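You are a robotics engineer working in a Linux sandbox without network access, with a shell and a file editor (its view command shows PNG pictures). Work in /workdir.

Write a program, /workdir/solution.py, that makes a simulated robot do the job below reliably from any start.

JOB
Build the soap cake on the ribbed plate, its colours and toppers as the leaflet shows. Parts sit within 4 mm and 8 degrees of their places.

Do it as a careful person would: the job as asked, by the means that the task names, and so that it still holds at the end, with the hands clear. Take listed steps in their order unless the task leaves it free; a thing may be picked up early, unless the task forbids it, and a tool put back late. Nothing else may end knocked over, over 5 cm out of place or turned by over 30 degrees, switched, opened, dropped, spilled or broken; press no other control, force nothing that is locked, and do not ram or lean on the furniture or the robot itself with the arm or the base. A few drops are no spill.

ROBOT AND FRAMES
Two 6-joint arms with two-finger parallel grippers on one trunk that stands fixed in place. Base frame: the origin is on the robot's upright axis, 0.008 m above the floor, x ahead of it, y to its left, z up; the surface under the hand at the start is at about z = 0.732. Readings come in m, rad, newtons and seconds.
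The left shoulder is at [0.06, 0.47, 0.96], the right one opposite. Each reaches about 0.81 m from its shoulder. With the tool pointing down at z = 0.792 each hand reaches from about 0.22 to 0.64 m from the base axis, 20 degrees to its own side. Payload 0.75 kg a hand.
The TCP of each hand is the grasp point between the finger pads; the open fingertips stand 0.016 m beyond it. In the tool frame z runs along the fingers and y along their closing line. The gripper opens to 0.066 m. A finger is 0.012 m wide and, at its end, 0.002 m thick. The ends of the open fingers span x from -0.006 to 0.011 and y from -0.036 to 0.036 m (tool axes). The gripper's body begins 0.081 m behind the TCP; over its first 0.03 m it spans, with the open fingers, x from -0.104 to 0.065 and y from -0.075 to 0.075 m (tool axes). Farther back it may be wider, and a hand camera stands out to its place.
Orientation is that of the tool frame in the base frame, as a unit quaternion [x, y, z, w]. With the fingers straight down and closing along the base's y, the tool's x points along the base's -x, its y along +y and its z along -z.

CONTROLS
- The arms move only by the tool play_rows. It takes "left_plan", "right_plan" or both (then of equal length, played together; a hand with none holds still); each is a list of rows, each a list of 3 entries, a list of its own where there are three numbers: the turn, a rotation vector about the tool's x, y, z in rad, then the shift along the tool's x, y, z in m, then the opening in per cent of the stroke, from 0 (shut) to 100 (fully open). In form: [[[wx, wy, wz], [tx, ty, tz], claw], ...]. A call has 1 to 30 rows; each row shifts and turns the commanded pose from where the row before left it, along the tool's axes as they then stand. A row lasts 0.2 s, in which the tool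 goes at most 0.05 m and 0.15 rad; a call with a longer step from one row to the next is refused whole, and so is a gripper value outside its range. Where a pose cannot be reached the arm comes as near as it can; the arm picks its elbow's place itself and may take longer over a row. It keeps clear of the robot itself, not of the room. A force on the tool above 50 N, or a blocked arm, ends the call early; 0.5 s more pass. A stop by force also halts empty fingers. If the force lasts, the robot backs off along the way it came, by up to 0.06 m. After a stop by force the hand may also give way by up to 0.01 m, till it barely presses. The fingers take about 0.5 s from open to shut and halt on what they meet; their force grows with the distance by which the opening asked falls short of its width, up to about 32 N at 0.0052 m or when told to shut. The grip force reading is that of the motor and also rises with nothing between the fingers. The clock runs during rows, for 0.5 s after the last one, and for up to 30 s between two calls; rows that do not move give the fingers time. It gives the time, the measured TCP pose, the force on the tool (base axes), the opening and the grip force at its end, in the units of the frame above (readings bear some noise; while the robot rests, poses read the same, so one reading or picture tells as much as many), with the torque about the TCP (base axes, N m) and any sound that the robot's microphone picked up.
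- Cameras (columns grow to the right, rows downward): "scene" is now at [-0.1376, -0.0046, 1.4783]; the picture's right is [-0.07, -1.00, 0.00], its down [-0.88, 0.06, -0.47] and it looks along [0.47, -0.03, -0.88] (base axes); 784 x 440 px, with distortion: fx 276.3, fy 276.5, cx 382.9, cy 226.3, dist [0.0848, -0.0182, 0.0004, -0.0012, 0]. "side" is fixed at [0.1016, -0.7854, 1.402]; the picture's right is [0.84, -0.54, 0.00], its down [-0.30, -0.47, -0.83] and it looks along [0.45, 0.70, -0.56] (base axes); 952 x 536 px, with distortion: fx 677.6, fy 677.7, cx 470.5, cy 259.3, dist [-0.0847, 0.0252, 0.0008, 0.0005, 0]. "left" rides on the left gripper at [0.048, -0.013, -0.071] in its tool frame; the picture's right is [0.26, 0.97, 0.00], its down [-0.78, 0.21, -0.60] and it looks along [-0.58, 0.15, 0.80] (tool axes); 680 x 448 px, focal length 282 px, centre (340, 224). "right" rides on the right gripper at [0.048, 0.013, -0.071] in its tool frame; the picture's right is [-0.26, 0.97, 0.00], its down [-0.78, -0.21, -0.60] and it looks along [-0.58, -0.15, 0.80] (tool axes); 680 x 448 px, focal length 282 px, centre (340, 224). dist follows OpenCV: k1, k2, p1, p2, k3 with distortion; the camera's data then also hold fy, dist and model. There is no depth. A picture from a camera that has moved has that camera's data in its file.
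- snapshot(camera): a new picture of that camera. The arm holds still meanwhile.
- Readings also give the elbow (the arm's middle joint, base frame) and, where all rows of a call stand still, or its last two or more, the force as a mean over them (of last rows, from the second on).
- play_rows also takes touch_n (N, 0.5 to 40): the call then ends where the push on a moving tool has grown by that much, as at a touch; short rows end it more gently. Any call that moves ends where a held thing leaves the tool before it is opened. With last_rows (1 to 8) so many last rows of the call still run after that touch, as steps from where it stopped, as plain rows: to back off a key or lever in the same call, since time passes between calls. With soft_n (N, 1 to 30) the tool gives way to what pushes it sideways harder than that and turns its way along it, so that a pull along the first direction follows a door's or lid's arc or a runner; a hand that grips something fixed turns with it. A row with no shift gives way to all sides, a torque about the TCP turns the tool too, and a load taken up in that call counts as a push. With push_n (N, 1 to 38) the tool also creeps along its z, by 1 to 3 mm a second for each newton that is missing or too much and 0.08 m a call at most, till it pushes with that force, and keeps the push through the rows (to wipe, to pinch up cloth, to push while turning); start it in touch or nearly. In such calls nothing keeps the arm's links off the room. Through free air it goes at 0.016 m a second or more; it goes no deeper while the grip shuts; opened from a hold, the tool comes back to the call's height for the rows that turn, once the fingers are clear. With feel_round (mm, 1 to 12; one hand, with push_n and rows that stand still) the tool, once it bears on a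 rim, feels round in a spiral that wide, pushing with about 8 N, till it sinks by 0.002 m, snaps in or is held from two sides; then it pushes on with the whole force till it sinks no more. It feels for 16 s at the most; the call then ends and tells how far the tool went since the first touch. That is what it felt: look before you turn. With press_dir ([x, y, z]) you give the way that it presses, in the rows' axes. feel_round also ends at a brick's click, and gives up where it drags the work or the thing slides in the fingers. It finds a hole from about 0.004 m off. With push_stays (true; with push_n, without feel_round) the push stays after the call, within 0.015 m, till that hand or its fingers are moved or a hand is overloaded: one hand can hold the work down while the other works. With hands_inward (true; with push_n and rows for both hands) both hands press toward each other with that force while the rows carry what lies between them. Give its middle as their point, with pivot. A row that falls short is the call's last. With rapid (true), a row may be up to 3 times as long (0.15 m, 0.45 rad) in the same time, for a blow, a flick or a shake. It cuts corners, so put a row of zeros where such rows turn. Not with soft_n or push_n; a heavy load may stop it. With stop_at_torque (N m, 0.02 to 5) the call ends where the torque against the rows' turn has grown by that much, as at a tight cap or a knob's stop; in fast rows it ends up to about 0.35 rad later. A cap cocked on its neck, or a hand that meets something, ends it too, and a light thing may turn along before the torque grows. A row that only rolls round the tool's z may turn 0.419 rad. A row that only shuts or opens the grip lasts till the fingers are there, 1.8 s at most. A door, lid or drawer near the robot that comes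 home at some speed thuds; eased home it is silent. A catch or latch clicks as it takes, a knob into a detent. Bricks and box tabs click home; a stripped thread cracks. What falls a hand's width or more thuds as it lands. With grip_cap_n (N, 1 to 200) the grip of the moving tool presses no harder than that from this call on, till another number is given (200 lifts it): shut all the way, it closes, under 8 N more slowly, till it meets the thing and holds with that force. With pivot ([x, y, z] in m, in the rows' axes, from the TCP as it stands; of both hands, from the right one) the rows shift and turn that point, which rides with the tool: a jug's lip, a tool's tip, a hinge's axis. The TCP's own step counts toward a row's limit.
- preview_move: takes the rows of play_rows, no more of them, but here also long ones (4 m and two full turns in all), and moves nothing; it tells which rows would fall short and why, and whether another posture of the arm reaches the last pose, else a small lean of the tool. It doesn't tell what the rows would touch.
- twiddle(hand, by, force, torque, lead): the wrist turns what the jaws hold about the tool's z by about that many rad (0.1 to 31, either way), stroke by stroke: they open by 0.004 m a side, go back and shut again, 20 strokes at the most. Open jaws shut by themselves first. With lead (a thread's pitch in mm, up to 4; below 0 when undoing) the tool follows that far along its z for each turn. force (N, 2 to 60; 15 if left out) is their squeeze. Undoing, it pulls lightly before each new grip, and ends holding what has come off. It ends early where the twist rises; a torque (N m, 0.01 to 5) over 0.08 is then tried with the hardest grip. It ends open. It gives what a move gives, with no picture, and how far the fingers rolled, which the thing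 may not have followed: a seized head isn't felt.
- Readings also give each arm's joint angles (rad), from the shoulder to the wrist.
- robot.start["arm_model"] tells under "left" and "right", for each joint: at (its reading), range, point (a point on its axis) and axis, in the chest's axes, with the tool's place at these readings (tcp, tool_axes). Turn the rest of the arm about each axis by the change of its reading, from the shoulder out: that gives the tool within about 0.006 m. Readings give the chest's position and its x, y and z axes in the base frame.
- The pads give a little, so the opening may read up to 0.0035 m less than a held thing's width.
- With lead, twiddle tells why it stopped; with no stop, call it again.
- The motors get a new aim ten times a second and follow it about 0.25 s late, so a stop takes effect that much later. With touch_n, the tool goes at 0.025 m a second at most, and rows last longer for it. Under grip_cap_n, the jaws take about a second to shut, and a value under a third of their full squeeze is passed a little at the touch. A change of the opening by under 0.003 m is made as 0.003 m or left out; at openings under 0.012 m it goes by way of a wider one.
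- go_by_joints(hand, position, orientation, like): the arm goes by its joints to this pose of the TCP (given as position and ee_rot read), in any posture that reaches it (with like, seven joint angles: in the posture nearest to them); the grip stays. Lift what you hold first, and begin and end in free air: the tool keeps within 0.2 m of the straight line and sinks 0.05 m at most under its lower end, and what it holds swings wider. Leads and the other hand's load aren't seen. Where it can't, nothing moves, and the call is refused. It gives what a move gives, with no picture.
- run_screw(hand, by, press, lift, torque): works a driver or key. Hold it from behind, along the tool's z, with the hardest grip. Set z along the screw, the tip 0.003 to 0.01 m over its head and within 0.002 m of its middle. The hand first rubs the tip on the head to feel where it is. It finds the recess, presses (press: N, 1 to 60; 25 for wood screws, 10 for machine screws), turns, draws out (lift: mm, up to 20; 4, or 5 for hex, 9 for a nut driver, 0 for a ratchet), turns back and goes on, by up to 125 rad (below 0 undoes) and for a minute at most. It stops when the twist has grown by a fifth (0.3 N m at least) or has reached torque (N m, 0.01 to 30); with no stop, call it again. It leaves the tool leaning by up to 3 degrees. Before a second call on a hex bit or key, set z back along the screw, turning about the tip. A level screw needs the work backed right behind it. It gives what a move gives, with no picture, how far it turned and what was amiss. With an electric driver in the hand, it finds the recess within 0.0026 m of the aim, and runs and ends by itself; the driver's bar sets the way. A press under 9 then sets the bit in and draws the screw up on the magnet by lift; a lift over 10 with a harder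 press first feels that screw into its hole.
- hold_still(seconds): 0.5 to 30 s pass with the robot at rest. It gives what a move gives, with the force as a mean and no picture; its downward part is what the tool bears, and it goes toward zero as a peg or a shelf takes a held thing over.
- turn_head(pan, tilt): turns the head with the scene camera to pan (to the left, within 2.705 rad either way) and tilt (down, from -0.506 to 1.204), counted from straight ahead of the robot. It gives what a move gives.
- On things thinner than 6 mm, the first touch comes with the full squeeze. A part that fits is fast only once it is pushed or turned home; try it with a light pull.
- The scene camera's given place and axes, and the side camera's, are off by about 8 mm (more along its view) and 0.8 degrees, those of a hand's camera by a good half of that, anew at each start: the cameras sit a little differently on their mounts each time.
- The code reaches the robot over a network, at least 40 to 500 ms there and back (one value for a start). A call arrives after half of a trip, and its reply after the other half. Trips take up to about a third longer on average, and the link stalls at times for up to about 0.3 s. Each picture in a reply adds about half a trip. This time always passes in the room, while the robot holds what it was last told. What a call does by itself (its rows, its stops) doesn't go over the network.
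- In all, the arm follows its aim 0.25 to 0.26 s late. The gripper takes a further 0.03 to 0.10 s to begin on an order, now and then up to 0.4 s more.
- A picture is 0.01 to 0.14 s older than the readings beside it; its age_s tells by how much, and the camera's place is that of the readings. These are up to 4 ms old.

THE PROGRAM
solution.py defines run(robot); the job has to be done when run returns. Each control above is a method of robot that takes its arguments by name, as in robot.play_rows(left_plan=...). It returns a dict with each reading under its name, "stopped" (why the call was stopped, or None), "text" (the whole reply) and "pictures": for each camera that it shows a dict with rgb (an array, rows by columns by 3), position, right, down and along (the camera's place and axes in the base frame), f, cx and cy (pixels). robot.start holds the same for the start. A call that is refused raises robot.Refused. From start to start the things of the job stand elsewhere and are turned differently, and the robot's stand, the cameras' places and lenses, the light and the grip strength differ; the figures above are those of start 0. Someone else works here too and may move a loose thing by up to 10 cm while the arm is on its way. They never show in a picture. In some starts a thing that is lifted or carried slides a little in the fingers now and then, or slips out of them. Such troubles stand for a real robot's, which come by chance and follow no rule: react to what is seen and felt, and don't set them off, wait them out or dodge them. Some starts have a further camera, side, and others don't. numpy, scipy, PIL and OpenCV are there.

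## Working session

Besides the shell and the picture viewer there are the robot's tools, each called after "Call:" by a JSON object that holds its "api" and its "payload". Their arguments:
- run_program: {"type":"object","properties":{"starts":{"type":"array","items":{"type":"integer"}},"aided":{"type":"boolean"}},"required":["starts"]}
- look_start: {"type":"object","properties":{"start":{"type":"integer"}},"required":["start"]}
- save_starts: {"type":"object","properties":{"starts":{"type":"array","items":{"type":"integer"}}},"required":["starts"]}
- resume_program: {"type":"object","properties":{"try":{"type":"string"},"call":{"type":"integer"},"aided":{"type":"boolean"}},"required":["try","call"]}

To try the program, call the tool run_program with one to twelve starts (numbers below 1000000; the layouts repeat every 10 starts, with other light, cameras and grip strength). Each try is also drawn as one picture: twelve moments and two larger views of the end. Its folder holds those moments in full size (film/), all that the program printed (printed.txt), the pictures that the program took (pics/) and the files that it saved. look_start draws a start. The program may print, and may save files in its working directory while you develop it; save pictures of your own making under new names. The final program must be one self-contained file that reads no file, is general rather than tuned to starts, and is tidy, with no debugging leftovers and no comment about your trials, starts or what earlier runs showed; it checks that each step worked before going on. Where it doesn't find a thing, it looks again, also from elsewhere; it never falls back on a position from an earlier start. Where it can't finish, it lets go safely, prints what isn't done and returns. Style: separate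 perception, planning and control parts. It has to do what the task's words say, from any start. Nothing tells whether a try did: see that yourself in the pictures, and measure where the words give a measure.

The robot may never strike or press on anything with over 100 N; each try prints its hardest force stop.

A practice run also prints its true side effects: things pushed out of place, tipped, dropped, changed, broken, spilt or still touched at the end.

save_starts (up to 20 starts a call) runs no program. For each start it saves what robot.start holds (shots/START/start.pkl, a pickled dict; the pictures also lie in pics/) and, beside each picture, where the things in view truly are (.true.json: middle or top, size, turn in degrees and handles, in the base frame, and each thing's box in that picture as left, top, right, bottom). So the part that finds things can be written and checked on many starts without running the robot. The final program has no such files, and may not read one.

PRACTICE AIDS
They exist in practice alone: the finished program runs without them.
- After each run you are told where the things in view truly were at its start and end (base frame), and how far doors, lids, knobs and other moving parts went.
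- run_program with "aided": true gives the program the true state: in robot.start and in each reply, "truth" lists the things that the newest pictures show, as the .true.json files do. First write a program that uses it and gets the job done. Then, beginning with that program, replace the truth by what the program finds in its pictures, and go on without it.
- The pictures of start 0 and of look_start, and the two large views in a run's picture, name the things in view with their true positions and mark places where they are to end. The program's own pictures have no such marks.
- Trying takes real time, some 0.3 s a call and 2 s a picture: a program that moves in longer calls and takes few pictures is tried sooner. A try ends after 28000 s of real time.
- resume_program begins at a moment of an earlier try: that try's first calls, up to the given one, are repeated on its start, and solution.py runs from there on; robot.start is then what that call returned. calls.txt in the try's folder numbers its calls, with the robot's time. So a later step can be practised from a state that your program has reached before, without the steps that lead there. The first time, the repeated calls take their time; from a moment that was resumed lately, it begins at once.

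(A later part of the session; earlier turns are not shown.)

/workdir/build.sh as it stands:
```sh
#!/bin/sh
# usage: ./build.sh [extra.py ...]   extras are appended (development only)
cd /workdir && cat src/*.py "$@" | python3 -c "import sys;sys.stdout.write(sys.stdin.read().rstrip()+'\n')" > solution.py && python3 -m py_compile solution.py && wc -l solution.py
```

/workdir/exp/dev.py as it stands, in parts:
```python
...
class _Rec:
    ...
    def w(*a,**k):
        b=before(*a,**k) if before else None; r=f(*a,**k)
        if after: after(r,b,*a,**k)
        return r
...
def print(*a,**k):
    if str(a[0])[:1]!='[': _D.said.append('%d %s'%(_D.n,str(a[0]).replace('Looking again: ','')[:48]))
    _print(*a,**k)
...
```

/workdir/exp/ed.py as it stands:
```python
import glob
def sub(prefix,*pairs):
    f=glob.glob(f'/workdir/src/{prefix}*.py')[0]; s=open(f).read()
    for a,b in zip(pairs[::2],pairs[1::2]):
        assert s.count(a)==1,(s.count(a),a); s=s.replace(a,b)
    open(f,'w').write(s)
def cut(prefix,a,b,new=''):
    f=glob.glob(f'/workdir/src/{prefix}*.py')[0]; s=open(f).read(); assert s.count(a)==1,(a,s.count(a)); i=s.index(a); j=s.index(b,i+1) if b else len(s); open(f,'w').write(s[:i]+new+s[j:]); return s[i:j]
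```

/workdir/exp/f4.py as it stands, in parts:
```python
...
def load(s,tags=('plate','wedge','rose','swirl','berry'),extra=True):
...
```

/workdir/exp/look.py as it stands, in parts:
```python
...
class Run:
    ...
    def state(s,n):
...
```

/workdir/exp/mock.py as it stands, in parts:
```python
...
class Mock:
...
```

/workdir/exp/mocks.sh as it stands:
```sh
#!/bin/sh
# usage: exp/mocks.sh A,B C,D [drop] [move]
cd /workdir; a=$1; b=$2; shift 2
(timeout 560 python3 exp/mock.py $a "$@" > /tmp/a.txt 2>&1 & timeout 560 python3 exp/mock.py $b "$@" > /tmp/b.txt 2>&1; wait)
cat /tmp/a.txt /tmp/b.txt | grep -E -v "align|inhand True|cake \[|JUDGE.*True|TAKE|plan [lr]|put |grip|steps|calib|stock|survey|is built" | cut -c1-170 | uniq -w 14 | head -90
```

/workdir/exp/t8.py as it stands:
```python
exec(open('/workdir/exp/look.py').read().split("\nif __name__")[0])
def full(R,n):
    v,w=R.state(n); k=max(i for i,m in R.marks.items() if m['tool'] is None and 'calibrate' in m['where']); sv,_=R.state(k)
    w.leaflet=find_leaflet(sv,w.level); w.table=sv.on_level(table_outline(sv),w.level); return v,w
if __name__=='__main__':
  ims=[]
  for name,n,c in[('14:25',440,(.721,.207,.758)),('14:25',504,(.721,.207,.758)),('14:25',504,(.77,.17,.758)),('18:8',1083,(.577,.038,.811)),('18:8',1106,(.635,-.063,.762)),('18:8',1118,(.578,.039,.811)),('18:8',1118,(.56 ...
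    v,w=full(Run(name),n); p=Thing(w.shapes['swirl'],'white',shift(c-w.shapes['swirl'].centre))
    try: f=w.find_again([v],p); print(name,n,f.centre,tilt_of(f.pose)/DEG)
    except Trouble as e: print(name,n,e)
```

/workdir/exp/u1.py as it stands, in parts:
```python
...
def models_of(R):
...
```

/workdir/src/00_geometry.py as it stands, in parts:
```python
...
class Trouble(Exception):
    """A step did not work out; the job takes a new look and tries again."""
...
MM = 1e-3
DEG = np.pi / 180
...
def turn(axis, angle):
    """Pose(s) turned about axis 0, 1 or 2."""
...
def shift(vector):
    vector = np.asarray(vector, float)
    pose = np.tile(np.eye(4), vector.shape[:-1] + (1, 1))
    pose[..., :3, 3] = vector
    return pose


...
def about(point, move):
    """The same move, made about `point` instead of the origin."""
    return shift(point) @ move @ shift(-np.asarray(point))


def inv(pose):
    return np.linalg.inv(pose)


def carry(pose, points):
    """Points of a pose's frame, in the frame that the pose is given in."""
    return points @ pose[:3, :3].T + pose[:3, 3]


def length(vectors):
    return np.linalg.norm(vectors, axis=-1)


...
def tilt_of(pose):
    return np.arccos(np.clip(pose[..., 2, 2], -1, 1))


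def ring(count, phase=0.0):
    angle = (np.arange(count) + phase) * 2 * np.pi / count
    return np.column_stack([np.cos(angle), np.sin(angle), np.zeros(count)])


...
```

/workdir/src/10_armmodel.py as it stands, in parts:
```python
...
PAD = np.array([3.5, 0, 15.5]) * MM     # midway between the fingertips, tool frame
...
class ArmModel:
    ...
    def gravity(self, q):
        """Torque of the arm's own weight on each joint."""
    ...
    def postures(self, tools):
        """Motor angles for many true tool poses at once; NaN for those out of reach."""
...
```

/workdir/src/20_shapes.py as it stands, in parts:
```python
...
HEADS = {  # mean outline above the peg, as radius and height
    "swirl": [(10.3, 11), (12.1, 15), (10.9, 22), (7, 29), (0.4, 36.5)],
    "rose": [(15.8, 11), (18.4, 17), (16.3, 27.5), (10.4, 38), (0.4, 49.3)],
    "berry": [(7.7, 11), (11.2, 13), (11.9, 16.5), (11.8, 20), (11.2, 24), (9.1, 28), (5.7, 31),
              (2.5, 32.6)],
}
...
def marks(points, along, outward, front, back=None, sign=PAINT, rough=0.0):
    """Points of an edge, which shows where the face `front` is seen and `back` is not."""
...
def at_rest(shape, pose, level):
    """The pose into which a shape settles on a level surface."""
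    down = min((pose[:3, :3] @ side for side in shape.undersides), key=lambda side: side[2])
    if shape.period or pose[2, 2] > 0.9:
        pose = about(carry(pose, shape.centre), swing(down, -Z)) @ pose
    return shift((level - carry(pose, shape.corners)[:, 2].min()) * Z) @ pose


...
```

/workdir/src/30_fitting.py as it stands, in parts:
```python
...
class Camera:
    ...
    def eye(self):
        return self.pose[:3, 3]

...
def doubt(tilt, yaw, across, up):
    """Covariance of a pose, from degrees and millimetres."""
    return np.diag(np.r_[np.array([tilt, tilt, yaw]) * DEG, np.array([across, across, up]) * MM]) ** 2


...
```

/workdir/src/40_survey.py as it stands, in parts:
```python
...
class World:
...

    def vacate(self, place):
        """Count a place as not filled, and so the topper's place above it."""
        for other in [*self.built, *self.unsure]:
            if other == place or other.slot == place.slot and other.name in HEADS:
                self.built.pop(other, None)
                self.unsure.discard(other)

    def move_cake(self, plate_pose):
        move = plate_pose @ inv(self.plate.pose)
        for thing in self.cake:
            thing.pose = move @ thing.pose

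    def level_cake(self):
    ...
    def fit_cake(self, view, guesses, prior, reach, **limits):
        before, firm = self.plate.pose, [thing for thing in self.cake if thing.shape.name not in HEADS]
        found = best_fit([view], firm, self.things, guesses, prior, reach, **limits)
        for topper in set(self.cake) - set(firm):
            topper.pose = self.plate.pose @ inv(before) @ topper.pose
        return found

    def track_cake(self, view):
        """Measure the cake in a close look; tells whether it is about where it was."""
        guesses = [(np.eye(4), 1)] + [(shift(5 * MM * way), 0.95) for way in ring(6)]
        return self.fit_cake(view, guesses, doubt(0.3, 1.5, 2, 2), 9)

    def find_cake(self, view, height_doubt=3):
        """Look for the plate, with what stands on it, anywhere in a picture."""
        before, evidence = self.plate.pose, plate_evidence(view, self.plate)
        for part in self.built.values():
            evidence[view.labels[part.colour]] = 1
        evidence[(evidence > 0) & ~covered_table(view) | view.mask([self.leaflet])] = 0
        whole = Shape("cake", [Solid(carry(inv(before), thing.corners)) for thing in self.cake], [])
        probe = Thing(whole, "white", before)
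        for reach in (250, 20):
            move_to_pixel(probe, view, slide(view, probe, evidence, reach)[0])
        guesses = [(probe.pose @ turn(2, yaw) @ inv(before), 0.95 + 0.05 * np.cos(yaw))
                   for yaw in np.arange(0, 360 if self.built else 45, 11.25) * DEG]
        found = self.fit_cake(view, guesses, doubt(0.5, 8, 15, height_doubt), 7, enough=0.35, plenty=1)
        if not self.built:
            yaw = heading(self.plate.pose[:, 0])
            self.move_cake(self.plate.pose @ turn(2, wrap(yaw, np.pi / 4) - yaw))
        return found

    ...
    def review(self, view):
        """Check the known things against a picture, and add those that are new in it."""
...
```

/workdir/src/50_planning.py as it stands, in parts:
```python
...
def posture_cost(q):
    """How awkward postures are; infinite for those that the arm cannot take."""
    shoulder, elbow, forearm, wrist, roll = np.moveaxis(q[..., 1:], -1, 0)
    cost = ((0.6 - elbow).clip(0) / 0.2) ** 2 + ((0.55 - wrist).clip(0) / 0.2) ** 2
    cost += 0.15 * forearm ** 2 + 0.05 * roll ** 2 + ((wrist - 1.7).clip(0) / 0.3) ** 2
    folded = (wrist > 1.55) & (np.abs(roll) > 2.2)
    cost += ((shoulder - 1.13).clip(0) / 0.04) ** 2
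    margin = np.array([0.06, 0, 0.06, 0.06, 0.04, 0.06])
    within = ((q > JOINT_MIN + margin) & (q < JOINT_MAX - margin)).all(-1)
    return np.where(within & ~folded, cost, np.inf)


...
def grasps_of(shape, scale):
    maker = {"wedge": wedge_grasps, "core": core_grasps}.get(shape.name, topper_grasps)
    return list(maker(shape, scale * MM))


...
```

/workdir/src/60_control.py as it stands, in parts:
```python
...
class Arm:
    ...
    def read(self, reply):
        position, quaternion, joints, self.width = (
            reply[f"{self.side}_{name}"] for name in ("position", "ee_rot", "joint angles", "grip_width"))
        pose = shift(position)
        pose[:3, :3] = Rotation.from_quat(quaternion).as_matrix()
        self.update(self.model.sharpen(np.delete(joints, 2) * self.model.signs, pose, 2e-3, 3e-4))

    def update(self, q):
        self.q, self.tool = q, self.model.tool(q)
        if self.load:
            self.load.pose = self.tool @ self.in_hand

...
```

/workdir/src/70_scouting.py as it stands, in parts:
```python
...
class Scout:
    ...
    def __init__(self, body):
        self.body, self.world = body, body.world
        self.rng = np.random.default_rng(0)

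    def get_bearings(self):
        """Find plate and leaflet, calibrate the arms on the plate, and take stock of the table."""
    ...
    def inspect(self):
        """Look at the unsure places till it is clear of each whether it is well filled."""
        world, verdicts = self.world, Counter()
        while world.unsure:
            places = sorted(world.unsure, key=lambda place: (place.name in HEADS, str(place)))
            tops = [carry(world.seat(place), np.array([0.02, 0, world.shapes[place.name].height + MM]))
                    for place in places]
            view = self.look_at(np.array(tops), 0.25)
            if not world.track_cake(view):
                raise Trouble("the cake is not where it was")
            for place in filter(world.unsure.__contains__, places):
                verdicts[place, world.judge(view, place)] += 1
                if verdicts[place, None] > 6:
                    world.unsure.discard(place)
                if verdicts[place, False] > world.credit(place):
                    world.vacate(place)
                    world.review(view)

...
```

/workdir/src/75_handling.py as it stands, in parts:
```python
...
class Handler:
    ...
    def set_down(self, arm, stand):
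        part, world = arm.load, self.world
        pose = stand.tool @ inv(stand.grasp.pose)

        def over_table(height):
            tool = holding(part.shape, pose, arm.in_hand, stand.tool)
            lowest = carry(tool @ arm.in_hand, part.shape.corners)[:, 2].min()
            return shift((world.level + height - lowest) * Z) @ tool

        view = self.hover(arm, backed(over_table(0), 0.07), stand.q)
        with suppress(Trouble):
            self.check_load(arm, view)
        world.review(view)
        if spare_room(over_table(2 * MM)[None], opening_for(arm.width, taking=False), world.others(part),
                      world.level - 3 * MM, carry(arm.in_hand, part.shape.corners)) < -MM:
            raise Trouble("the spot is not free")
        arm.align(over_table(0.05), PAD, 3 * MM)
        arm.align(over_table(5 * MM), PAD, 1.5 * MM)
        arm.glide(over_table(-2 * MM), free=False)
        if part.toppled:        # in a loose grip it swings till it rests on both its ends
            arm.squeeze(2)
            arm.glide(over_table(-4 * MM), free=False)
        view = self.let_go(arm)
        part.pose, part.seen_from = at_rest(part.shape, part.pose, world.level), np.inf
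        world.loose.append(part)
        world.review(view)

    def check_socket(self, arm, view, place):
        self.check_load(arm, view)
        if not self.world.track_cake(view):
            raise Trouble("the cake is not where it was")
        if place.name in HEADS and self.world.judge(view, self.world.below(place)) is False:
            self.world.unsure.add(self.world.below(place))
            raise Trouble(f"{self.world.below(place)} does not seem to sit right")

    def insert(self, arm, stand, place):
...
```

```bash
cd /workdir && cat > /tmp/t.py <<'E'
exec(open('/workdir/exp/u1.py').read().split("\nif __name__")[0])
R=Run('19:36'); Ms=models_of(R); print(Ms[0].errors[:12])
for n in(179,182,186,194,197,205,264):
    m=R.marks[n]; v,w=R.state(n); q=next(l[2]['left_joint angles'] for l in R.log[n::-1] if 'left_joint angles' in l[2]); q=np.delete(q,2)*Ms[0].signs
    print(n,q,Ms[0].postures(m['tool']),carry(inv(w.held[0].pose)@m['tool'],PAD),180-tilt_of(m['tool'])/DEG,Ms[0].gravity(q))
print([carry(g.pose,PAD) for g in grasps_of(w.shapes['wedge'],w.scale) if g.lean==10 and g.family[0]=='full' and not g.skew])
E
python3 /tmp/t.py
```

```text
[-0.003  0.008 -0.008  0.01   0.016  0.015  0.    -0.     0.001 -0.005 -0.004 -0.007]
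179 [-0.998  0.897  0.876 -0.115  1.211  0.592] [-0.998  0.897  0.876 -0.116  1.21   0.592] [-0.002 -0.     0.03 ] 9.965508748816347 [ 0.     9.014  3.637  0.119  0.181 -0.001]
182 [-0.637  1.1    0.358  0.155  1.616 -1.33 ] [-0.637  1.114  0.327  0.155  1.634 -1.327] [-0.002 -0.     0.03 ] 9.9709041954994 [ 0.     9.394  3.567 -0.193  0.069 -0.003]
186 [-0.632  1.124  0.531  0.148  1.429 -1.361] [-0.632  1.129  0.52   0.149  1.438 -1.361] [-0.002 -0.     0.03 ] 9.465712260784159 [ 0.     9.436  3.571 -0.188  0.058 -0.002]
194 [-0.634  1.143  0.529  0.154  1.41  -1.365] [-0.633  1.149  0.518  0.154  1.417 -1.364] [-0.002 -0.     0.03 ] 9.802186448865115 [ 0.     9.46   3.567 -0.192  0.058 -0.002]
197 [-0.632  1.154  0.478  0.154  1.463 -1.368] [-0.632  1.16   0.463  0.154  1.473 -1.366] [-0.002 -0.     0.029] 9.656409161457162 [ 0.     9.476  3.569 -0.193  0.049 -0.001]
205 [-0.614  1.21   0.391  0.103  1.506 -1.333] [-0.614  1.221  0.368  0.103  1.52  -1.332] [-0.002 -0.     0.029] 6.655605385173885 [ 0.     9.54   3.567 -0.159  0.045 -0.001]
264 [-0.593  1.021  0.754  0.052  1.255 -1.358] [-0.593  1.022  0.75   0.052  1.259 -1.357] [-0.002 -0.001  0.024] 6.597001159523927 [ 0.     9.227  3.547 -0.12   0.096 -0.009]
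[array([-0.002,  0.   ,  0.031]), array([-0.002, -0.   ,  0.031])]
```

```bash
cd /workdir && cat > /tmp/t.py <<'E'
import pickle,glob,re,numpy as np
D=[]
for d in sorted(glob.glob('runs/01[4-9]*')):
    log,M=pickle.load(open(d+'/log.pkl','rb')); L=open(d+'/printed.txt').read().split('\n')
    for l in L:
        m=re.match(r'\[(\d+)\]\s+align \[(.*)\] (\d+)',l)
        if m:
            n=int(m[1]); kw,r=log[n][1:]; s='left' if 'left_plan' in kw else 'right'
            nx=log[n+1][1]
            if 'grip_cap_n' in nx or len(nx.get(s+'_plan',[]))>=24: D.append([*np.delete(r[s+'_joint angles'],2),*map(float,m[2].split()),int(m[3])])
D=np.array(D); e=np.linalg.norm(D[:,6:9]*[1,1,.4],axis=1)
for name,c,B in(('elbow',2,[.3,.5,.6,.7,.8,.9,1.1,1.4,1.8,2.2,3]),('sh',1,[-1,.3,.6,.9,1.05,1.13,1.18,1.3]),('wrist',4,[0,.3,.4,.5,.6,.8,1.2,1.6,2.2])):
    for a,b in zip(B,B[1:]):
        k=(D[:,c]>=a)&(D[:,c]<b)
        if k.any(): print(name,a,k.sum(),'miss %.2f max %.1f tries %.1f'%(e[k].mean(),e[k].max(),D[k,9].mean()))
E
python3 /tmp/t.py
```

```text
elbow 0.3 12 miss 3.27 max 18.8 tries 4.2
elbow 0.5 51 miss 0.86 max 2.0 tries 3.2
elbow 0.6 124 miss 0.91 max 4.2 tries 3.2
elbow 0.7 122 miss 0.80 max 5.3 tries 2.9
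elbow 0.8 146 miss 0.71 max 2.5 tries 2.2
elbow 0.9 317 miss 0.67 max 2.2 tries 2.3
elbow 1.1 383 miss 0.70 max 10.7 tries 2.3
elbow 1.4 371 miss 0.67 max 8.5 tries 2.1
elbow 1.8 113 miss 0.65 max 1.7 tries 2.1
elbow 2.2 37 miss 0.85 max 3.4 tries 2.1
sh -1 19 miss 0.84 max 3.4 tries 1.9
sh 0.3 139 miss 0.67 max 2.4 tries 2.1
sh 0.6 518 miss 0.63 max 2.6 tries 2.0
sh 0.9 455 miss 0.67 max 2.6 tries 2.3
sh 1.05 357 miss 0.80 max 8.5 tries 2.9
sh 1.13 125 miss 0.78 max 4.8 tries 2.7
sh 1.18 63 miss 1.68 max 18.8 tries 3.2
wrist 0 3 miss 0.74 max 1.0 tries 4.0
wrist 0.3 11 miss 0.50 max 0.8 tries 2.0
wrist 0.4 28 miss 0.77 max 1.4 tries 2.2
wrist 0.5 167 miss 0.68 max 3.4 tries 2.0
wrist 0.6 326 miss 0.66 max 2.5 tries 2.3
wrist 0.8 599 miss 0.69 max 5.3 tries 2.5
wrist 1.2 485 miss 0.85 max 18.8 tries 2.5
wrist 1.6 57 miss 0.84 max 4.8 tries 1.9
```

```bash
cd /workdir && python3 - <<'E'
import sys; sys.path.insert(0,'/workdir/exp')
from ed import *
sub('50','((0.6 - elbow).clip(0) / 0.2) ** 2','((0.8 - elbow).clip(0) / 0.3) ** 2')
cut('40','    def vacate(','    def move_cake(','''    def vacate(self, place):
        """Count a place as not filled, and so those that can only be filled after it."""
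        for other in [*self.built, *self.unsure]:
            above = other.slot == place.slot and other.name in HEADS
            in_the_way = other.slot is None and place.name == "wedge"
            if in_the_way and other in self.built:
                self.loose.append(self.built[other])
            if other == place or above or in_the_way:
                self.built.pop(other, None)
                self.unsure.discard(other)

''')
cut('40','    def track_cake(','    def find_cake(','''    def track_cake(self, view):
        """Measure the cake in a close look; tells whether it is about where and as it was."""
        guesses = [(np.eye(4), 1)] + [(shift(5 * MM * way), 0.95) for way in ring(6)]
        shaken = sum(place.name == "wedge" for place in self.unsure & set(self.built)) > 1
        return self.fit_cake(view, guesses, doubt(0.3, 1.5, 2, 2), 9, enough=0.4 if shaken else 0.55)

    def check_cake(self, view):
        if not self.track_cake(view):
            self.unsure.update(self.built)
            raise Trouble("the cake is not where it was, or not as it was")

''')
sub('70','''            if not world.track_cake(view):
                raise Trouble("the cake is not where it was")
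''','''            world.check_cake(view)
''','''        world, verdicts = self.world, Counter()
        while world.unsure:''','''        world, verdicts = self.world, self.verdicts
        while world.unsure:''','''                    world.review(view)

    def search''','''                    world.review(view)
        verdicts.clear()

    def search''','''        self.rng = np.random.default_rng(0)
''','''        self.rng = np.random.default_rng(0)
        self.verdicts = Counter()       # on each place, in the inspection that is under way
''')
sub('75','''        if not self.world.track_cake(view):
            raise Trouble("the cake is not where it was")
''','''        self.world.check_cake(view)
''')
E
cat > exp/x5.py <<'E'
_land=Mock.land
def _land2(s,t):
    _land(s,t)
    if t.shape.name=='swirl' and sum(o.seated for o in s.things)==int(os.environ.get('AT',10)) and not hasattr(s,'boom'):
        s.boom=1; W=[o for o in s.things if o.shape.name=='wedge']
        for i,d in zip(s.rng.permutation(8),(.015,.016,.009,.1)):
            w=W[i]; b=w.pose; w.seated=False; w.pose=w.pose@shift(d*X)
            w.pose=at_rest(w.shape,w.pose,s.z) if d>.05 else w.pose@about(-.028*X,turn(1,-8*DEG))
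            for o in s.things:
                if o.shape.name in HEADS and o.seated and length((o.pose-b)[:2,3])<.005: o.pose=w.pose@inv(b)@o.pose; o.rides=w; o.rel=inv(w.pose)@o.pose
        print('   ** boom')
Mock.land=_land2
_reply=Mock.reply
def _reply2(s,*a):
    for o in s.things:
        if any(m.held is o for m in s.M.values()): o.rides=None
        if getattr(o,'rides',None): o.pose=o.rides.pose@o.rel
    return _reply(s,*a)
Mock.reply=_reply2
E
./build.sh exp/dev.py; XP=exp/x5.py exp/mocks.sh 3 5
```

```text
2819 solution.py
   !! hand hits -3.2 320
   ** boom
[442]   JUDGE wedge 2 False [ 0.3  0.1  0.4  2.2 -1.3  0.2] sup 0.08 50
Looking again: the pink wedge in slot 2 does not seem to sit right.
[460]   JUDGE wedge 2 False [ 0.6 -0.3 -0.9 -0.6 -2.2  0.9] sup 0.17 35
[463]   JUDGE wedge 2 False [-2.1  0.1  2.7 -0.2  2.9 -1.5] sup 0.39 44
[468]   JUDGE wedge 2 False [ 0.  -0.4 -0.3 -3.1 -0.1 -1.3] sup 0.33 30
[470]   JUDGE wedge 2 False [-0.4 -0.  -0.  -1.4  1.4 -0.9] sup 0.33 36
[475]   JUDGE wedge 2 False [ 0.3  0.   0.9  3.4 -1.4  0.1] sup 0.06 63
[480]   JUDGE wedge 2 False [ 0.1 -0.7  0.  -3.7 -0.4 -1.1] sup 0.23 30
Traceback (most recent call last):
  File "<string>", line 59, in run
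  File "/workdir/src/80_job.py", line 122, in run
    Job(robot).run()
    ~~~~~~~~~~~~~~^^
  File "<string>", line 27, in w
  File "/workdir/src/80_job.py", line 112, in run
    self.build()
    ~~~~~~~~~~^^
  File "/workdir/src/80_job.py", line 91, in build
    self.advance()
    ~~~~~~~~~~~~^^
  File "/workdir/src/80_job.py", line 58, in advance
    self.scout.inspect()
    ~~~~~~~~~~~~~~~~~~^^
  File "/workdir/src/70_scouting.py", line 121, in inspect
    world.check_cake(view)
    ~~~~~~~~~~~~~~~~^^^^^^
  File "<string>", line 28, in w
    carrier = self.built[self.below(place)]
                         ~~~~~~~~~~^^^^^^^
StopIteration
[485] cpu 90
== start 3 seated 7 calls 486 snaps 138 93
   ** boom
Looking again: the cake is not where it was, or not as it was.
[407]   JUDGE wedge 5 False [ 0.8  0.4 -2.2 -0.2 -2.2 -0.9] sup 0.19 43
[412]   JUDGE wedge 5 False [-2.1  0.4 16.4  0.5 -1.3  0.3] sup 0.33 39
[417]   JUDGE wedge 1 False [ 1.6 -4.4  0.7  5.3  0.8  5. ] sup 0.96 52
[419]   JUDGE wedge 5 False [-0.3 -0.1 -0.2  0.8  1.5 -0.3] sup 0.43 44
[424]   JUDGE wedge 1 False [-0.5 -7.7  0.1  8.3 -0.7  3.7] sup 1.00 40
[429]   JUDGE wedge 1 False [-0.6 -5.8 -1.1  6.9 -0.2  3.9] sup 1.00 45
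[434]   JUDGE wedge 1 False [-0.1 -7.7 -0.3  8.3  0.2  4.5] sup 0.98 60
[436]   JUDGE wedge 5 False [ 0.4  1.  -0.6  3.3 -1.   0. ] sup 0.13 52
[438]   JUDGE wedge 5 False [ 0.2 -0.2 -0.3 -1.6 -3.4 -2.5] sup 0.36 36
[474]   plan None
[476]   plan None
[768]   JUDGE wedge 1 False [-0.4 -6.2 -0.9  7.3 -0.4  3.8] sup 1.00 45
Looking again: the green wedge in slot 1 does not seem to sit right.
[776]   JUDGE wedge 1 False [-0.1 -6.6 -0.5  7.3 -0.2  4.3] sup 1.00 44
[783]   JUDGE wedge 1 False [-0.4 -6.  -1.   7.1 -0.3  3.9] sup 1.00 46
Looking again: the green wedge in slot 1 does not seem to sit right.
[821]   JUDGE wedge 1 False [-0.2 -7.4 -0.5  8.1 -0.3  4. ] sup 1.00 28
   ** fell ('red', 'berry') [0.567 0.087 0.754] 94.0
[828]   JUDGE berry 1 False [-0. -0.  0.  0.  0.  0.] sup 0.00 37
[833]   JUDGE berry 1 False [ 0. -0. -0. -0. -0.  0.] sup 0.00 36
[835]   JUDGE berry 1 False [ 0. -0. -0.  0. -0.  0.] sup 0.00 37
[837]   JUDGE berry 1 False [ 0. -0.  0.  0.  0.  0.] sup 0.00 37
[898]   JUDGE wedge 1 False [-0.3 -7.6 -0.4  8.2 -0.4  4. ] sup 1.00 31
   ** fell ('red', 'berry') [0.488 0.115 0.756] 130.0
[906]   JUDGE berry 1 False [ 0. -0. -0. -0.  0.  0.] sup 0.00 37
[908]   JUDGE berry 1 False [ 0. -0.  0.  0.  0.  0.] sup 0.00 37
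Looking again: the cake is not where it was, or not as it was.
[924]   JUDGE berry 1 False [-0. -0.  0.  0.  0.  0.] sup 0.00 25
[926]   JUDGE berry 1 False [0. 0. 0. 0. 0. 0.] sup 0.00 36
[930]   JUDGE wedge 1 False [ 0.2 -6.4  0.1  6.   0.1  5.1] sup 0.97 38
[1001]   JUDGE wedge 1 False [-0.1 -8.2 -0.1  8.6 -0.1  4.2] sup 0.98 49
   ** fell ('red', 'berry') [0.594 0.057 0.754] 94.0
[1009]   JUDGE berry 1 False [-0.1  0.  -0.   0.1  0.6 -0.9] sup 0.03 37
[1014]   JUDGE berry 1 False [-0. -0.  0.  0.  0. -0.] sup 0.00 38
[1016]   JUDGE berry 1 False [ 0. -0. -0. -0.  0.  0.] sup 0.00 37
[1018]   JUDGE berry 1 False [-0.  0. -0. -0.  0.  0.] sup 0.00 36
[1081]   JUDGE wedge 1 False [-0.  -8.1  0.   8.5  0.1  4.1] sup 0.98 55
   ** fell ('red', 'berry') [0.609 0.087 0.754] 94.0
[1089]   JUDGE berry 1 False [-0. -0. -0. -0. -0.  0.] sup 0.00 36
[1094]   JUDGE berry 1 False [ 0. -0. -0.  0.  0.  0.] sup 0.00 37
[1099]   JUDGE berry 1 False [-0.  0.  0. -0. -0.  0.] sup 0.00 38
[1101]   JUDGE berry 1 False [-0.  0. -0.  0.  0.  0.] sup 0.00 38
[1157]   JUDGE wedge 1 False [-0.3 -7.4 -0.5  8.  -0.6  3.8] sup 0.96 27
   ** fell ('red', 'berry') [0.593 0.066 0.756] 130.0
[1166]   JUDGE berry 1 False [ 0.  0. -0.  0.  0.  0.] sup 0.00 37
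[1171]   JUDGE berry 1 False [ 0.  0.  0.  0. -0.  0.] sup 0.00 37
[1173]   JUDGE berry 1 False [-0.  0.  0.  0.  0.  0.] sup 0.00 37
[1178]   JUDGE berry 1 False [0. 0. 0. 0. 0. 0.] sup 0.00 38
[1235]   JUDGE wedge 1 False [-0.1 -8.2 -0.1  8.8  0.1  4.2] sup 0.87 53
   ** fell ('red', 'berry') [0.443 0.104 0.754] 94.0
[1243]   JUDGE berry 1 False [-0.   0.  -0.   0.4  0.  -0.4] sup 0.03 36
```

```bash
cd /workdir && wc -l src/*.py && ls exp bak && cat build.sh
```

```text
   151 src/00_geometry.py
   154 src/10_armmodel.py
   316 src/20_shapes.py
   276 src/30_fitting.py
    95 src/35_calibration.py
   404 src/40_survey.py
    91 src/45_leaflet.py
   563 src/50_planning.py
   182 src/60_control.py
   147 src/70_scouting.py
   247 src/75_handling.py
   124 src/80_job.py
  2750 total
bak:
src_a
src_b
src_c
src_d
src_e
src_f
src_g
src_h

exp:
a2.py
a3.py
a4.py
a5.py
a6.py
a7.py
a8.py
base.py
cal.pkl
dev.py
e1.py
e2.py
e3.py
e4.py
e5.py
ed.py
ev.sh
f1.py
f2.py
f3.py
f4.py
f5.py
f6.py
f7.py
f8.py
g1.py
h1.py
h2.py
h3.py
h4.py
h5.py
h6.py
i1.py
i2.py
j1.py
j2.py
j3.py
j4.py
j5.py
k1.py
k2.py
k3.py
k4.py
k5.py
k6.py
k7.py
lay0.pkl
lay1.pkl
lay2.pkl
lay3.pkl
lay4.pkl
lay5.pkl
lay6.pkl
lay7.pkl
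lay8.pkl
lay9.pkl
lib.py
look.py
m1.py
m2.py
mock.py
mocks.sh
mont.py
plan.py
plans.sh
pr.sh
s1.py
s2.py
s3.py
s4.py
s5.py
s6.py
s7.py
s8.py
s9.py
scene0.pkl
scene3.pkl
scene7.pkl
spot.py
t1.py
t2.py
t3.py
t4.py
t5.py
t6.py
t7.py
t8.py
tex.png
tr.py
u1.py
views.pkl
vis0.py
x1.py
x2.py
x3.py
x5.py
x_reach.py
#!/bin/sh
# usage: ./build.sh [extra.py ...]   extras are appended (development only)
cd /workdir && cat src/*.py "$@" | python3 -c "import sys;sys.stdout.write(sys.stdin.read().rstrip()+'\n')" > solution.py && python3 -m py_compile solution.py && wc -l solution.py
```

```bash
cd /workdir && cat src/70_scouting.py
```

```text
# =============================================================================
# Control: looking round
# =============================================================================

GAZES = [(0.0, 0.85), (0.15, 0.95), (-0.15, 0.75), (0.0, 1.05), (0.3, 0.8), (-0.3, 0.9)]


class Scout:
    """Moves the cameras to find out what the job needs to know."""

    def __init__(self, body):
        self.body, self.world = body, body.world
        self.rng = np.random.default_rng(0)
        self.verdicts = Counter()       # on each place, in the inspection that is under way

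    def get_bearings(self):
        """Find plate and leaflet, calibrate the arms on the plate, and take stock of the table."""
        for gaze in GAZES:
            if self.find_landmarks(self.body.overview(*gaze)) and self.calibrate_cameras(gaze):
                return
        raise Trouble("the plate and the leaflet were not found")

    def find_landmarks(self, view):
        world = self.world
        world.leaflet = find_leaflet(view, world.level)
        if not (world.leaflet and world.find_cake(view, height_doubt=25)):
            return False
        world.rescale(stand_on(world.plate, view.eye, world.level))
        return True

    def sight_plate_all_round(self, arm):
        plate, postures, views = self.world.plate, [], []
        for q in varied_viewpoints(arm.model, self.world, 10, self.rng):
            views.append(self.body.look_from(arm.side, q))
            postures.append(arm.q)
        arm.light = measure_light(views, plate.centre, 0.13)
        for q, view in zip(postures, views):
            view.balance(arm.light)
            yield sight_plate(arm.model, q, view, plate)

    def calibrate_cameras(self, gaze):
        """Tells whether it worked; it does not if the plate was moved meanwhile."""
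        body, world = self.body, self.world
        rough, sightings = world.plate.pose, []
        for arm in body.arms.values():
            own = list(filter(None, self.sight_plate_all_round(arm)))
            if len(own) < 7:
                return False
            sightings += own
        view = body.overview(*gaze)
        if not world.find_cake(view) or length((world.plate.pose - rough)[:2, 3]) > 5 * MM:
            return False
        pose = calibrate(body.models, sightings, rough)[0]
        sightings += filter(None, [sight_fingers(each.model, each.q, each.view) for each in sightings[::3]])
        pose, factor, misfits = calibrate(body.models, sightings, pose)
        error = aim_error(view, world.plate.pose[:3, 3], pose[:3, 3], factor)
        body.head_error, view.pose = body.head_error @ error, view.pose @ error
        world.rescale(factor)
        world.plate.pose, world.level = pose, pose[2, 3]
        world.leaflet, world.loose = find_leaflet(view, world.level), []
        world.table = view.on_level(table_outline(view), world.level)
        world.review(view)
        return world.leaflet and np.percentile(misfits, 75) < 6

    def read_leaflet(self):
        """The steps of the leaflet, each as the places that it fills; two readings must agree."""
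        world, readings = self.world, []
        reader = LeafletReader(world.leaflet)
        for _ in range(30):
            with suppress(Trouble):
                view = self.look_at(reader.targets(), 0.42, leans=(15, 60))
                reader.read(view, world.others(world.leaflet))
            if not reader.unread:
                steps, reader = reader.steps(), LeafletReader(world.leaflet)
                if steps and steps in readings:
                    return steps
                readings.append(steps)
        raise Trouble("the leaflet could not be read")

    def survey(self):
        """A new look at the whole table, after something was not as expected."""
        world, before = self.world, self.world.plate.pose
        for gaze in GAZES:
            view = self.body.overview(*gaze)
            if world.find_cake(view):
                change = untwist(inv(before) @ world.plate.pose)
                if length(change[3:5]) < 5 * MM and abs(change[2]) < 5 * DEG:
                    world.move_cake(before)     # the hands' cameras have measured it more finely
                world.review(view)
                return view
        raise Trouble("the plate is not to be seen")

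    def look_at(self, points, within, **wishes):
        """A hand's picture that shows as many of some points as can be."""
        viewpoint = best_viewpoint(self.body.models, self.world, points, within, self.rng, **wishes)
        if not viewpoint:
            raise Trouble("no hand can look there")
        return self.body.look_from(*viewpoint)

    def close_up(self, part, earlier=None):
        top = part.corners[part.corners[:, 2].argmax()] + 3 * MM * Z
        return self.look_at(top[None], 0.24, leans=(0, 60), earlier=earlier)

    def examine(self, part, views):
        """The part as the last of some views shows it; a toppled one gets a look from its side, too."""
        part = self.world.find_again(views, part)
        if part.toppled and len(views) == 1:
            with suppress(Trouble):
                views.append(self.close_up(part, earlier=views[0]))
                self.world.orient(views, part)
        return part

    def inspect(self):
        """Look at the unsure places till it is clear of each whether it is well filled."""
        world, verdicts = self.world, self.verdicts
        while world.unsure:
            places = sorted(world.unsure, key=lambda place: (place.name in HEADS, str(place)))
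            tops = [carry(world.seat(place), np.array([0.02, 0, world.shapes[place.name].height + MM]))
                    for place in places]
            view = self.look_at(np.array(tops), 0.25)
            world.check_cake(view)
            for place in filter(world.unsure.__contains__, places):
                verdicts[place, world.judge(view, place)] += 1
                if verdicts[place, None] > 6:
                    world.unsure.discard(place)
                if verdicts[place, False] > world.credit(place):
                    world.vacate(place)
                    world.review(view)
        verdicts.clear()

    def search(self, kind):
        """Look for a part with the head, then with the hands, first where the head cannot see."""
        world, overview = self.world, self.survey()
        spots = world.table_spots(0.025, inset=-0.06) + 0.015 * Z
        spots = spots[(PLATFORM.distance(spots) > 0.01) & (world.leaflet.distance(spots) > 0)]
        weights = np.where(overview.shows(spots, world.things, 12 * MM), 1.0, 3.0)
        for _ in range(16):
            if world.parts(kind):
                return
            view = self.look_at(spots, 0.33, weights=weights)
            world.review(view)
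            weights[view.shows(spots, world.things, 0) & (length(spots - view.eye) < 0.33)] *= 0.1
        if not world.parts(kind):
            world.refuted.clear()
            raise Trouble("no {} {} is to be found".format(*kind))
```

```bash
cd /workdir && cat src/75_handling.py
```

```text
# =============================================================================
# Control: taking parts and putting them in place
# =============================================================================

EMPTY_GRIP = 4 * MM     # shut fingers that are nearer than this hold nothing


class Handler:
    """Takes and places parts, and checks each move with the hand's camera."""

    def __init__(self, body, scout):
        self.body, self.world, self.scout = body, body.world, scout
        self.shunned = []       # postures in which something has gone wrong
        self.pushed = set()     # kinds of things; a rack is nudged only once, so it stays about in place

    @contextmanager
    def trying(self, stand):
        try:
            yield self.body.arms[stand.side]
        except Trouble:
            self.shunned.append((stand.side, stand.q))
            raise

    def transfer(self, part, place, in_hand=None):
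        seat = release_pose(place, self.world) if place else None
        return Transfer(self.body.models, self.world, part, seat, self.shunned, in_hand)

    def hover(self, arm, tool, near):
        self.body.travel(arm, arm.model.solve(tool, near))
        return arm.look()

    def take(self, part, place, anyhow=False):
        """Take a part so that it can go on to its place; with no place, just to move it away."""
        world, views = self.world, []
        for attempt in range(4):
            stand = self.transfer(part, place).take()
            if stand is None or stand.grasp.doubtful and not anyhow:
                raise Blocked(f"no hand can take the {part.shape.name} as it would have to")
            with self.trying(stand) as arm:
                arm.opening, expected = opening_for(stand.grasp.width, taking=True), part.pose
                posture = lookout(arm.model, world, stand, part, arm.opening)
                view = self.body.look_from(arm.side, posture)
                views.append(view)
                part = self.scout.examine(part, views)
                tool = least_move(part.shape, expected, part.pose) @ stand.tool
                change = untwist(shift(-PAD) @ inv(stand.tool) @ tool @ shift(PAD)) / (1 + attempt)
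                if (view is views[-1] and length(change[:3]) < 8 * DEG and length(change[3:]) < 6 * MM
                        and spare_room(tool[None], arm.opening, world.others(part), world.level) > -3 * MM):
                    self.close_in(arm, part, tool, views[-3:] if part.shape.name in HEADS else [view])
                    return self.lift(arm, part, stand.grasp.width)
        raise Trouble(f"the {part.shape.name} seems to lie differently at each look")

    def close_in(self, arm, part, tool, views):
        """Bring the open fingers round a part, looking at it again on the way."""
        above = (part.corners[:, 2].max() + 5 * MM - carry(tool, PAD)[2]) / unit(Z - tool[:3, 2])[2]
        for distance in (above, 0):
            arm.align(backed(tool, distance), PAD, 2 * MM, tries=3)
            views.append(arm.look())
            before = part.pose
            if distance and part.shape.name in HEADS:
                self.world.orient(views, part)
                if before[:3, 2] @ part.pose[:3, 2] < np.cos(20 * DEG):
                    raise Trouble(f"the {part.shape.name} lies otherwise than it seemed")
            if not fit(views[-3:], [part], self.world.things, rest_doubt(part, self.world.level, 3)).good:
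                raise Trouble(f"the {part.shape.name} is no longer where it was")
            tool = least_move(part.shape, before, part.pose) @ tool
        if length(arm.align(tool, PAD, 1.0 * MM)) > 4.5 * MM:
            raise Trouble(f"the fingers do not get round the {part.shape.name}")

    def lift(self, arm, part, width):
        arm.grip()
        if abs(arm.width + 2 * MM - width) > 6 * MM:
            raise Trouble(f"the fingers did not close on the {part.shape.name} as planned")
        arm.load, arm.in_hand = part, centred(part.shape, inv(arm.tool) @ part.pose)
        self.world.forget(part)
        self.world.held = [part]
        arm.rise(0.055)
        self.check_load(arm, arm.look())

    def check_load(self, arm, view):
        """Measure how the part sits in the fingers; a white one may not show against white."""
        felt = arm.load.colour == "white" and arm.width > EMPTY_GRIP
        if not (find_in_hand(view, arm.load, arm.tool, self.world.things) or felt):
            raise Trouble(f"the {arm.load.shape.name} is not in the fingers as it was")
        arm.in_hand = inv(arm.tool) @ arm.load.pose

    def deliver(self, place):
        """Bring the held part to its place, or to a spot from which it can be taken better."""
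        arm = next(arm for arm in self.body.arms.values() if arm.load)
        stand, final = self.transfer(arm.load, place, arm.in_hand).put(arm.side)
        if stand is None:
            stand, final = self.transfer(arm.load, None, arm.in_hand).put(arm.side)
        if stand is None:
            raise Trouble(f"there is no room to set the {arm.load.shape.name} down")
        with self.trying(stand):
            if final:
                self.insert(arm, stand, place)
            else:
                self.set_down(arm, stand)

    def let_go(self, arm):
        self.world.held = []
        arm.release()
        arm.glide(backed(arm.tool, 0.06))
        return arm.look()

    def set_down(self, arm, stand):
        part, world = arm.load, self.world
        pose = stand.tool @ inv(stand.grasp.pose)

        def over_table(height):
            tool = holding(part.shape, pose, arm.in_hand, stand.tool)
            lowest = carry(tool @ arm.in_hand, part.shape.corners)[:, 2].min()
            return shift((world.level + height - lowest) * Z) @ tool

        view = self.hover(arm, backed(over_table(0), 0.07), stand.q)
        with suppress(Trouble):
            self.check_load(arm, view)
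        world.review(view)
        if spare_room(over_table(2 * MM)[None], opening_for(arm.width, taking=False), world.others(part),
                      world.level - 3 * MM, carry(arm.in_hand, part.shape.corners)) < -MM:
            raise Trouble("the spot is not free")
        arm.align(over_table(0.05), PAD, 3 * MM)
        arm.align(over_table(5 * MM), PAD, 1.5 * MM)
        arm.glide(over_table(-2 * MM), free=False)
        if part.toppled:        # in a loose grip it swings till it rests on both its ends
            arm.squeeze(2)
            arm.glide(over_table(-4 * MM), free=False)
        view = self.let_go(arm)
        part.pose, part.seen_from = at_rest(part.shape, part.pose, world.level), np.inf
        world.loose.append(part)
        world.review(view)

    def check_socket(self, arm, view, place):
        self.check_load(arm, view)
        self.world.check_cake(view)
        if place.name in HEADS and self.world.judge(view, self.world.below(place)) is False:
            self.world.unsure.add(self.world.below(place))
            raise Trouble(f"{self.world.below(place)} does not seem to sit right")

    def insert(self, arm, stand, place):
        part, world = arm.load, self.world
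        lip = socket_depth(place, world)
        slant = tipped(part.shape, (inv(world.seat(place)) @ stand.tool @ inv(stand.grasp.pose))[:3, 2])

        def over_seat(height):
            """The tool's pose, and the point of its frame that has to be right."""
            pose = entering(place, world, slant, height)
            return holding(part.shape, pose, arm.in_hand, stand.tool), arm.in_hand[:3, 3]

        top = max(thing.corners[:, 2].max() for thing in world.cake)
        clear = max(top - world.seat(place)[2, 3], lip) + 12 * MM
        world.level_cake()
        self.check_socket(arm, self.hover(arm, backed(over_seat(clear)[0], 0.02), stand.q), place)
        arm.align(*over_seat(clear), 1.5 * MM)
        for radius in (1.2, 1.6, 2.4, 1.2, 2.8):
            eye_over_lip = (over_seat(0)[0] @ arm.model.mount - world.seat(place))[2, 3]
            arm.align(*over_seat(lip + max(5 * MM, 25 * MM - eye_over_lip)), 1.5 * MM)
            view = arm.look()
            self.check_load(arm, view)
            if world.track_cake(view) and place.name in HEADS:
                world.judge(view, world.below(place))
            if length(arm.align(*over_seat(lip + 3 * MM), 0.8 * MM)) > 12 * MM:
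                break
            self.work_in(arm, over_seat, lip, radius * MM)
            arm.glide(*over_seat(3 * MM if place.name in HEADS else -MM), free=False)
            if self.height_over_seat(arm, place) - slant[2, 3] < min(lip - 2.5 * MM, 10 * MM):
                return self.leave_in(arm, place)
            arm.glide(*over_seat(lip + 3 * MM))
        raise Trouble(f"{place} does not go in")

    def height_over_seat(self, arm, place):
        """The greater of what the hand's pose and the sight of the half hidden part tell."""
        view = arm.look()
        self.world.track_cake(view)
        seen = replace(arm.load)
        find_in_hand(view, seen, arm.tool, self.world.others(arm.load))
        return max(arm.load.pose[2, 3], seen.pose[2, 3]) - self.world.seat(place)[2, 3]

    def work_in(self, arm, over_seat, lip, radius):
        """Lower the part past the socket's lip in small circles, so that it finds its way in."""
        upper, point = over_seat(lip + 1.5 * MM)
        ends = [arm.model.solve(tool, arm.q, point) for tool in (upper, over_seat(lip - 3 * MM)[0])]
        share = np.linspace(0, 1, 21)
        circles = np.tile(ring(7), (3, 1)) * radius * np.minimum(1, 4 * (1 - share))[:, None]
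        nimble = np.array([1, 0, 0.3, 1, 1, 0])
        rates = np.linalg.pinv(arm.model.jacobian(arm.q, point)[3:] * nimble, 0.05) * nimble[:, None]
        arm.follow(np.linspace(*ends, len(share)) + circles @ rates.T, free=False)

    def leave_in(self, arm, place):
        """Let the part go; its place stays unsure till a picture has shown it well filled."""
        world = self.world
        world.built[place] = replace(arm.load, pose=world.seat(place), seen_from=np.inf)
        world.unsure.add(place)
        view = self.let_go(arm)
        if world.track_cake(view):
            world.judge(view, place)

    def make_way(self, part, place):
        """Move what blocks a part; failing that, move the part as best can be, or draw the plate nearer."""
        world, models = self.world, self.body.models
        blockers = things_in_the_way(models, world, part, place)
        racks = [thing for thing in blockers if thing.shape.name in RACKS]
        parts = [thing for thing in blockers if thing not in racks]
        for rack in racks:
            if rack.kind not in self.pushed:
                self.shove([rack], strokes_on_rack(models, world, rack, part))
        if np.isfinite(self.transfer(part, place).finish).any():
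            parts.append(part)
        for thing in parts:
            with suppress(Blocked):
                return self.take(thing, place if thing is part else None, anyhow=True)
        for thing in parts:
            self.shove([thing], strokes_on_part(models, world, thing))
        if not parts:
            self.shove(world.cake, strokes_on_plate(models, world, place))
        raise Trouble(f"the {part.shape.name} cannot be brought to its place as things lie")

    def shove(self, moved, strokes):
        """Make the best of some strokes, if any can be made; then things have to be looked at anew."""
        strokes = list(strokes)
        plan = strokes and best_shove(self.body.models, self.world, moved, strokes)
        if plan:
            side, q, start, end = plan
            arm = self.body.arms[side]
            arm.opening, moved[0].seen_from = 0, np.inf
            self.body.travel(arm, arm.model.solve(backed(start, 0.07), q))
            arm.align(backed(start, 0.015), PAD, 1.5 * MM)
            arm.align(start, PAD, 1.0 * MM, tries=3)
            self.pushed.add(moved[0].kind)
            arm.glide(end, free=False)
            raise Trouble(f"the {moved[0].shape.name} had to be pushed a little")

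    def get_clear(self):
        """After trouble: open empty hands, and take them up from the work."""
        for arm in self.body.arms.values():
            if arm.load:
                arm.play([arm.command])
            if arm.load and arm.width < EMPTY_GRIP:
                arm.load, self.world.held = None, []
            if not arm.load and arm.opening == 0 and arm.width > 1.5 * MM:
                arm.release()
            height = carry(arm.tool, PAD)[2] - self.world.level
            if height < 0.13:
                arm.rise(0.14 - height)
```

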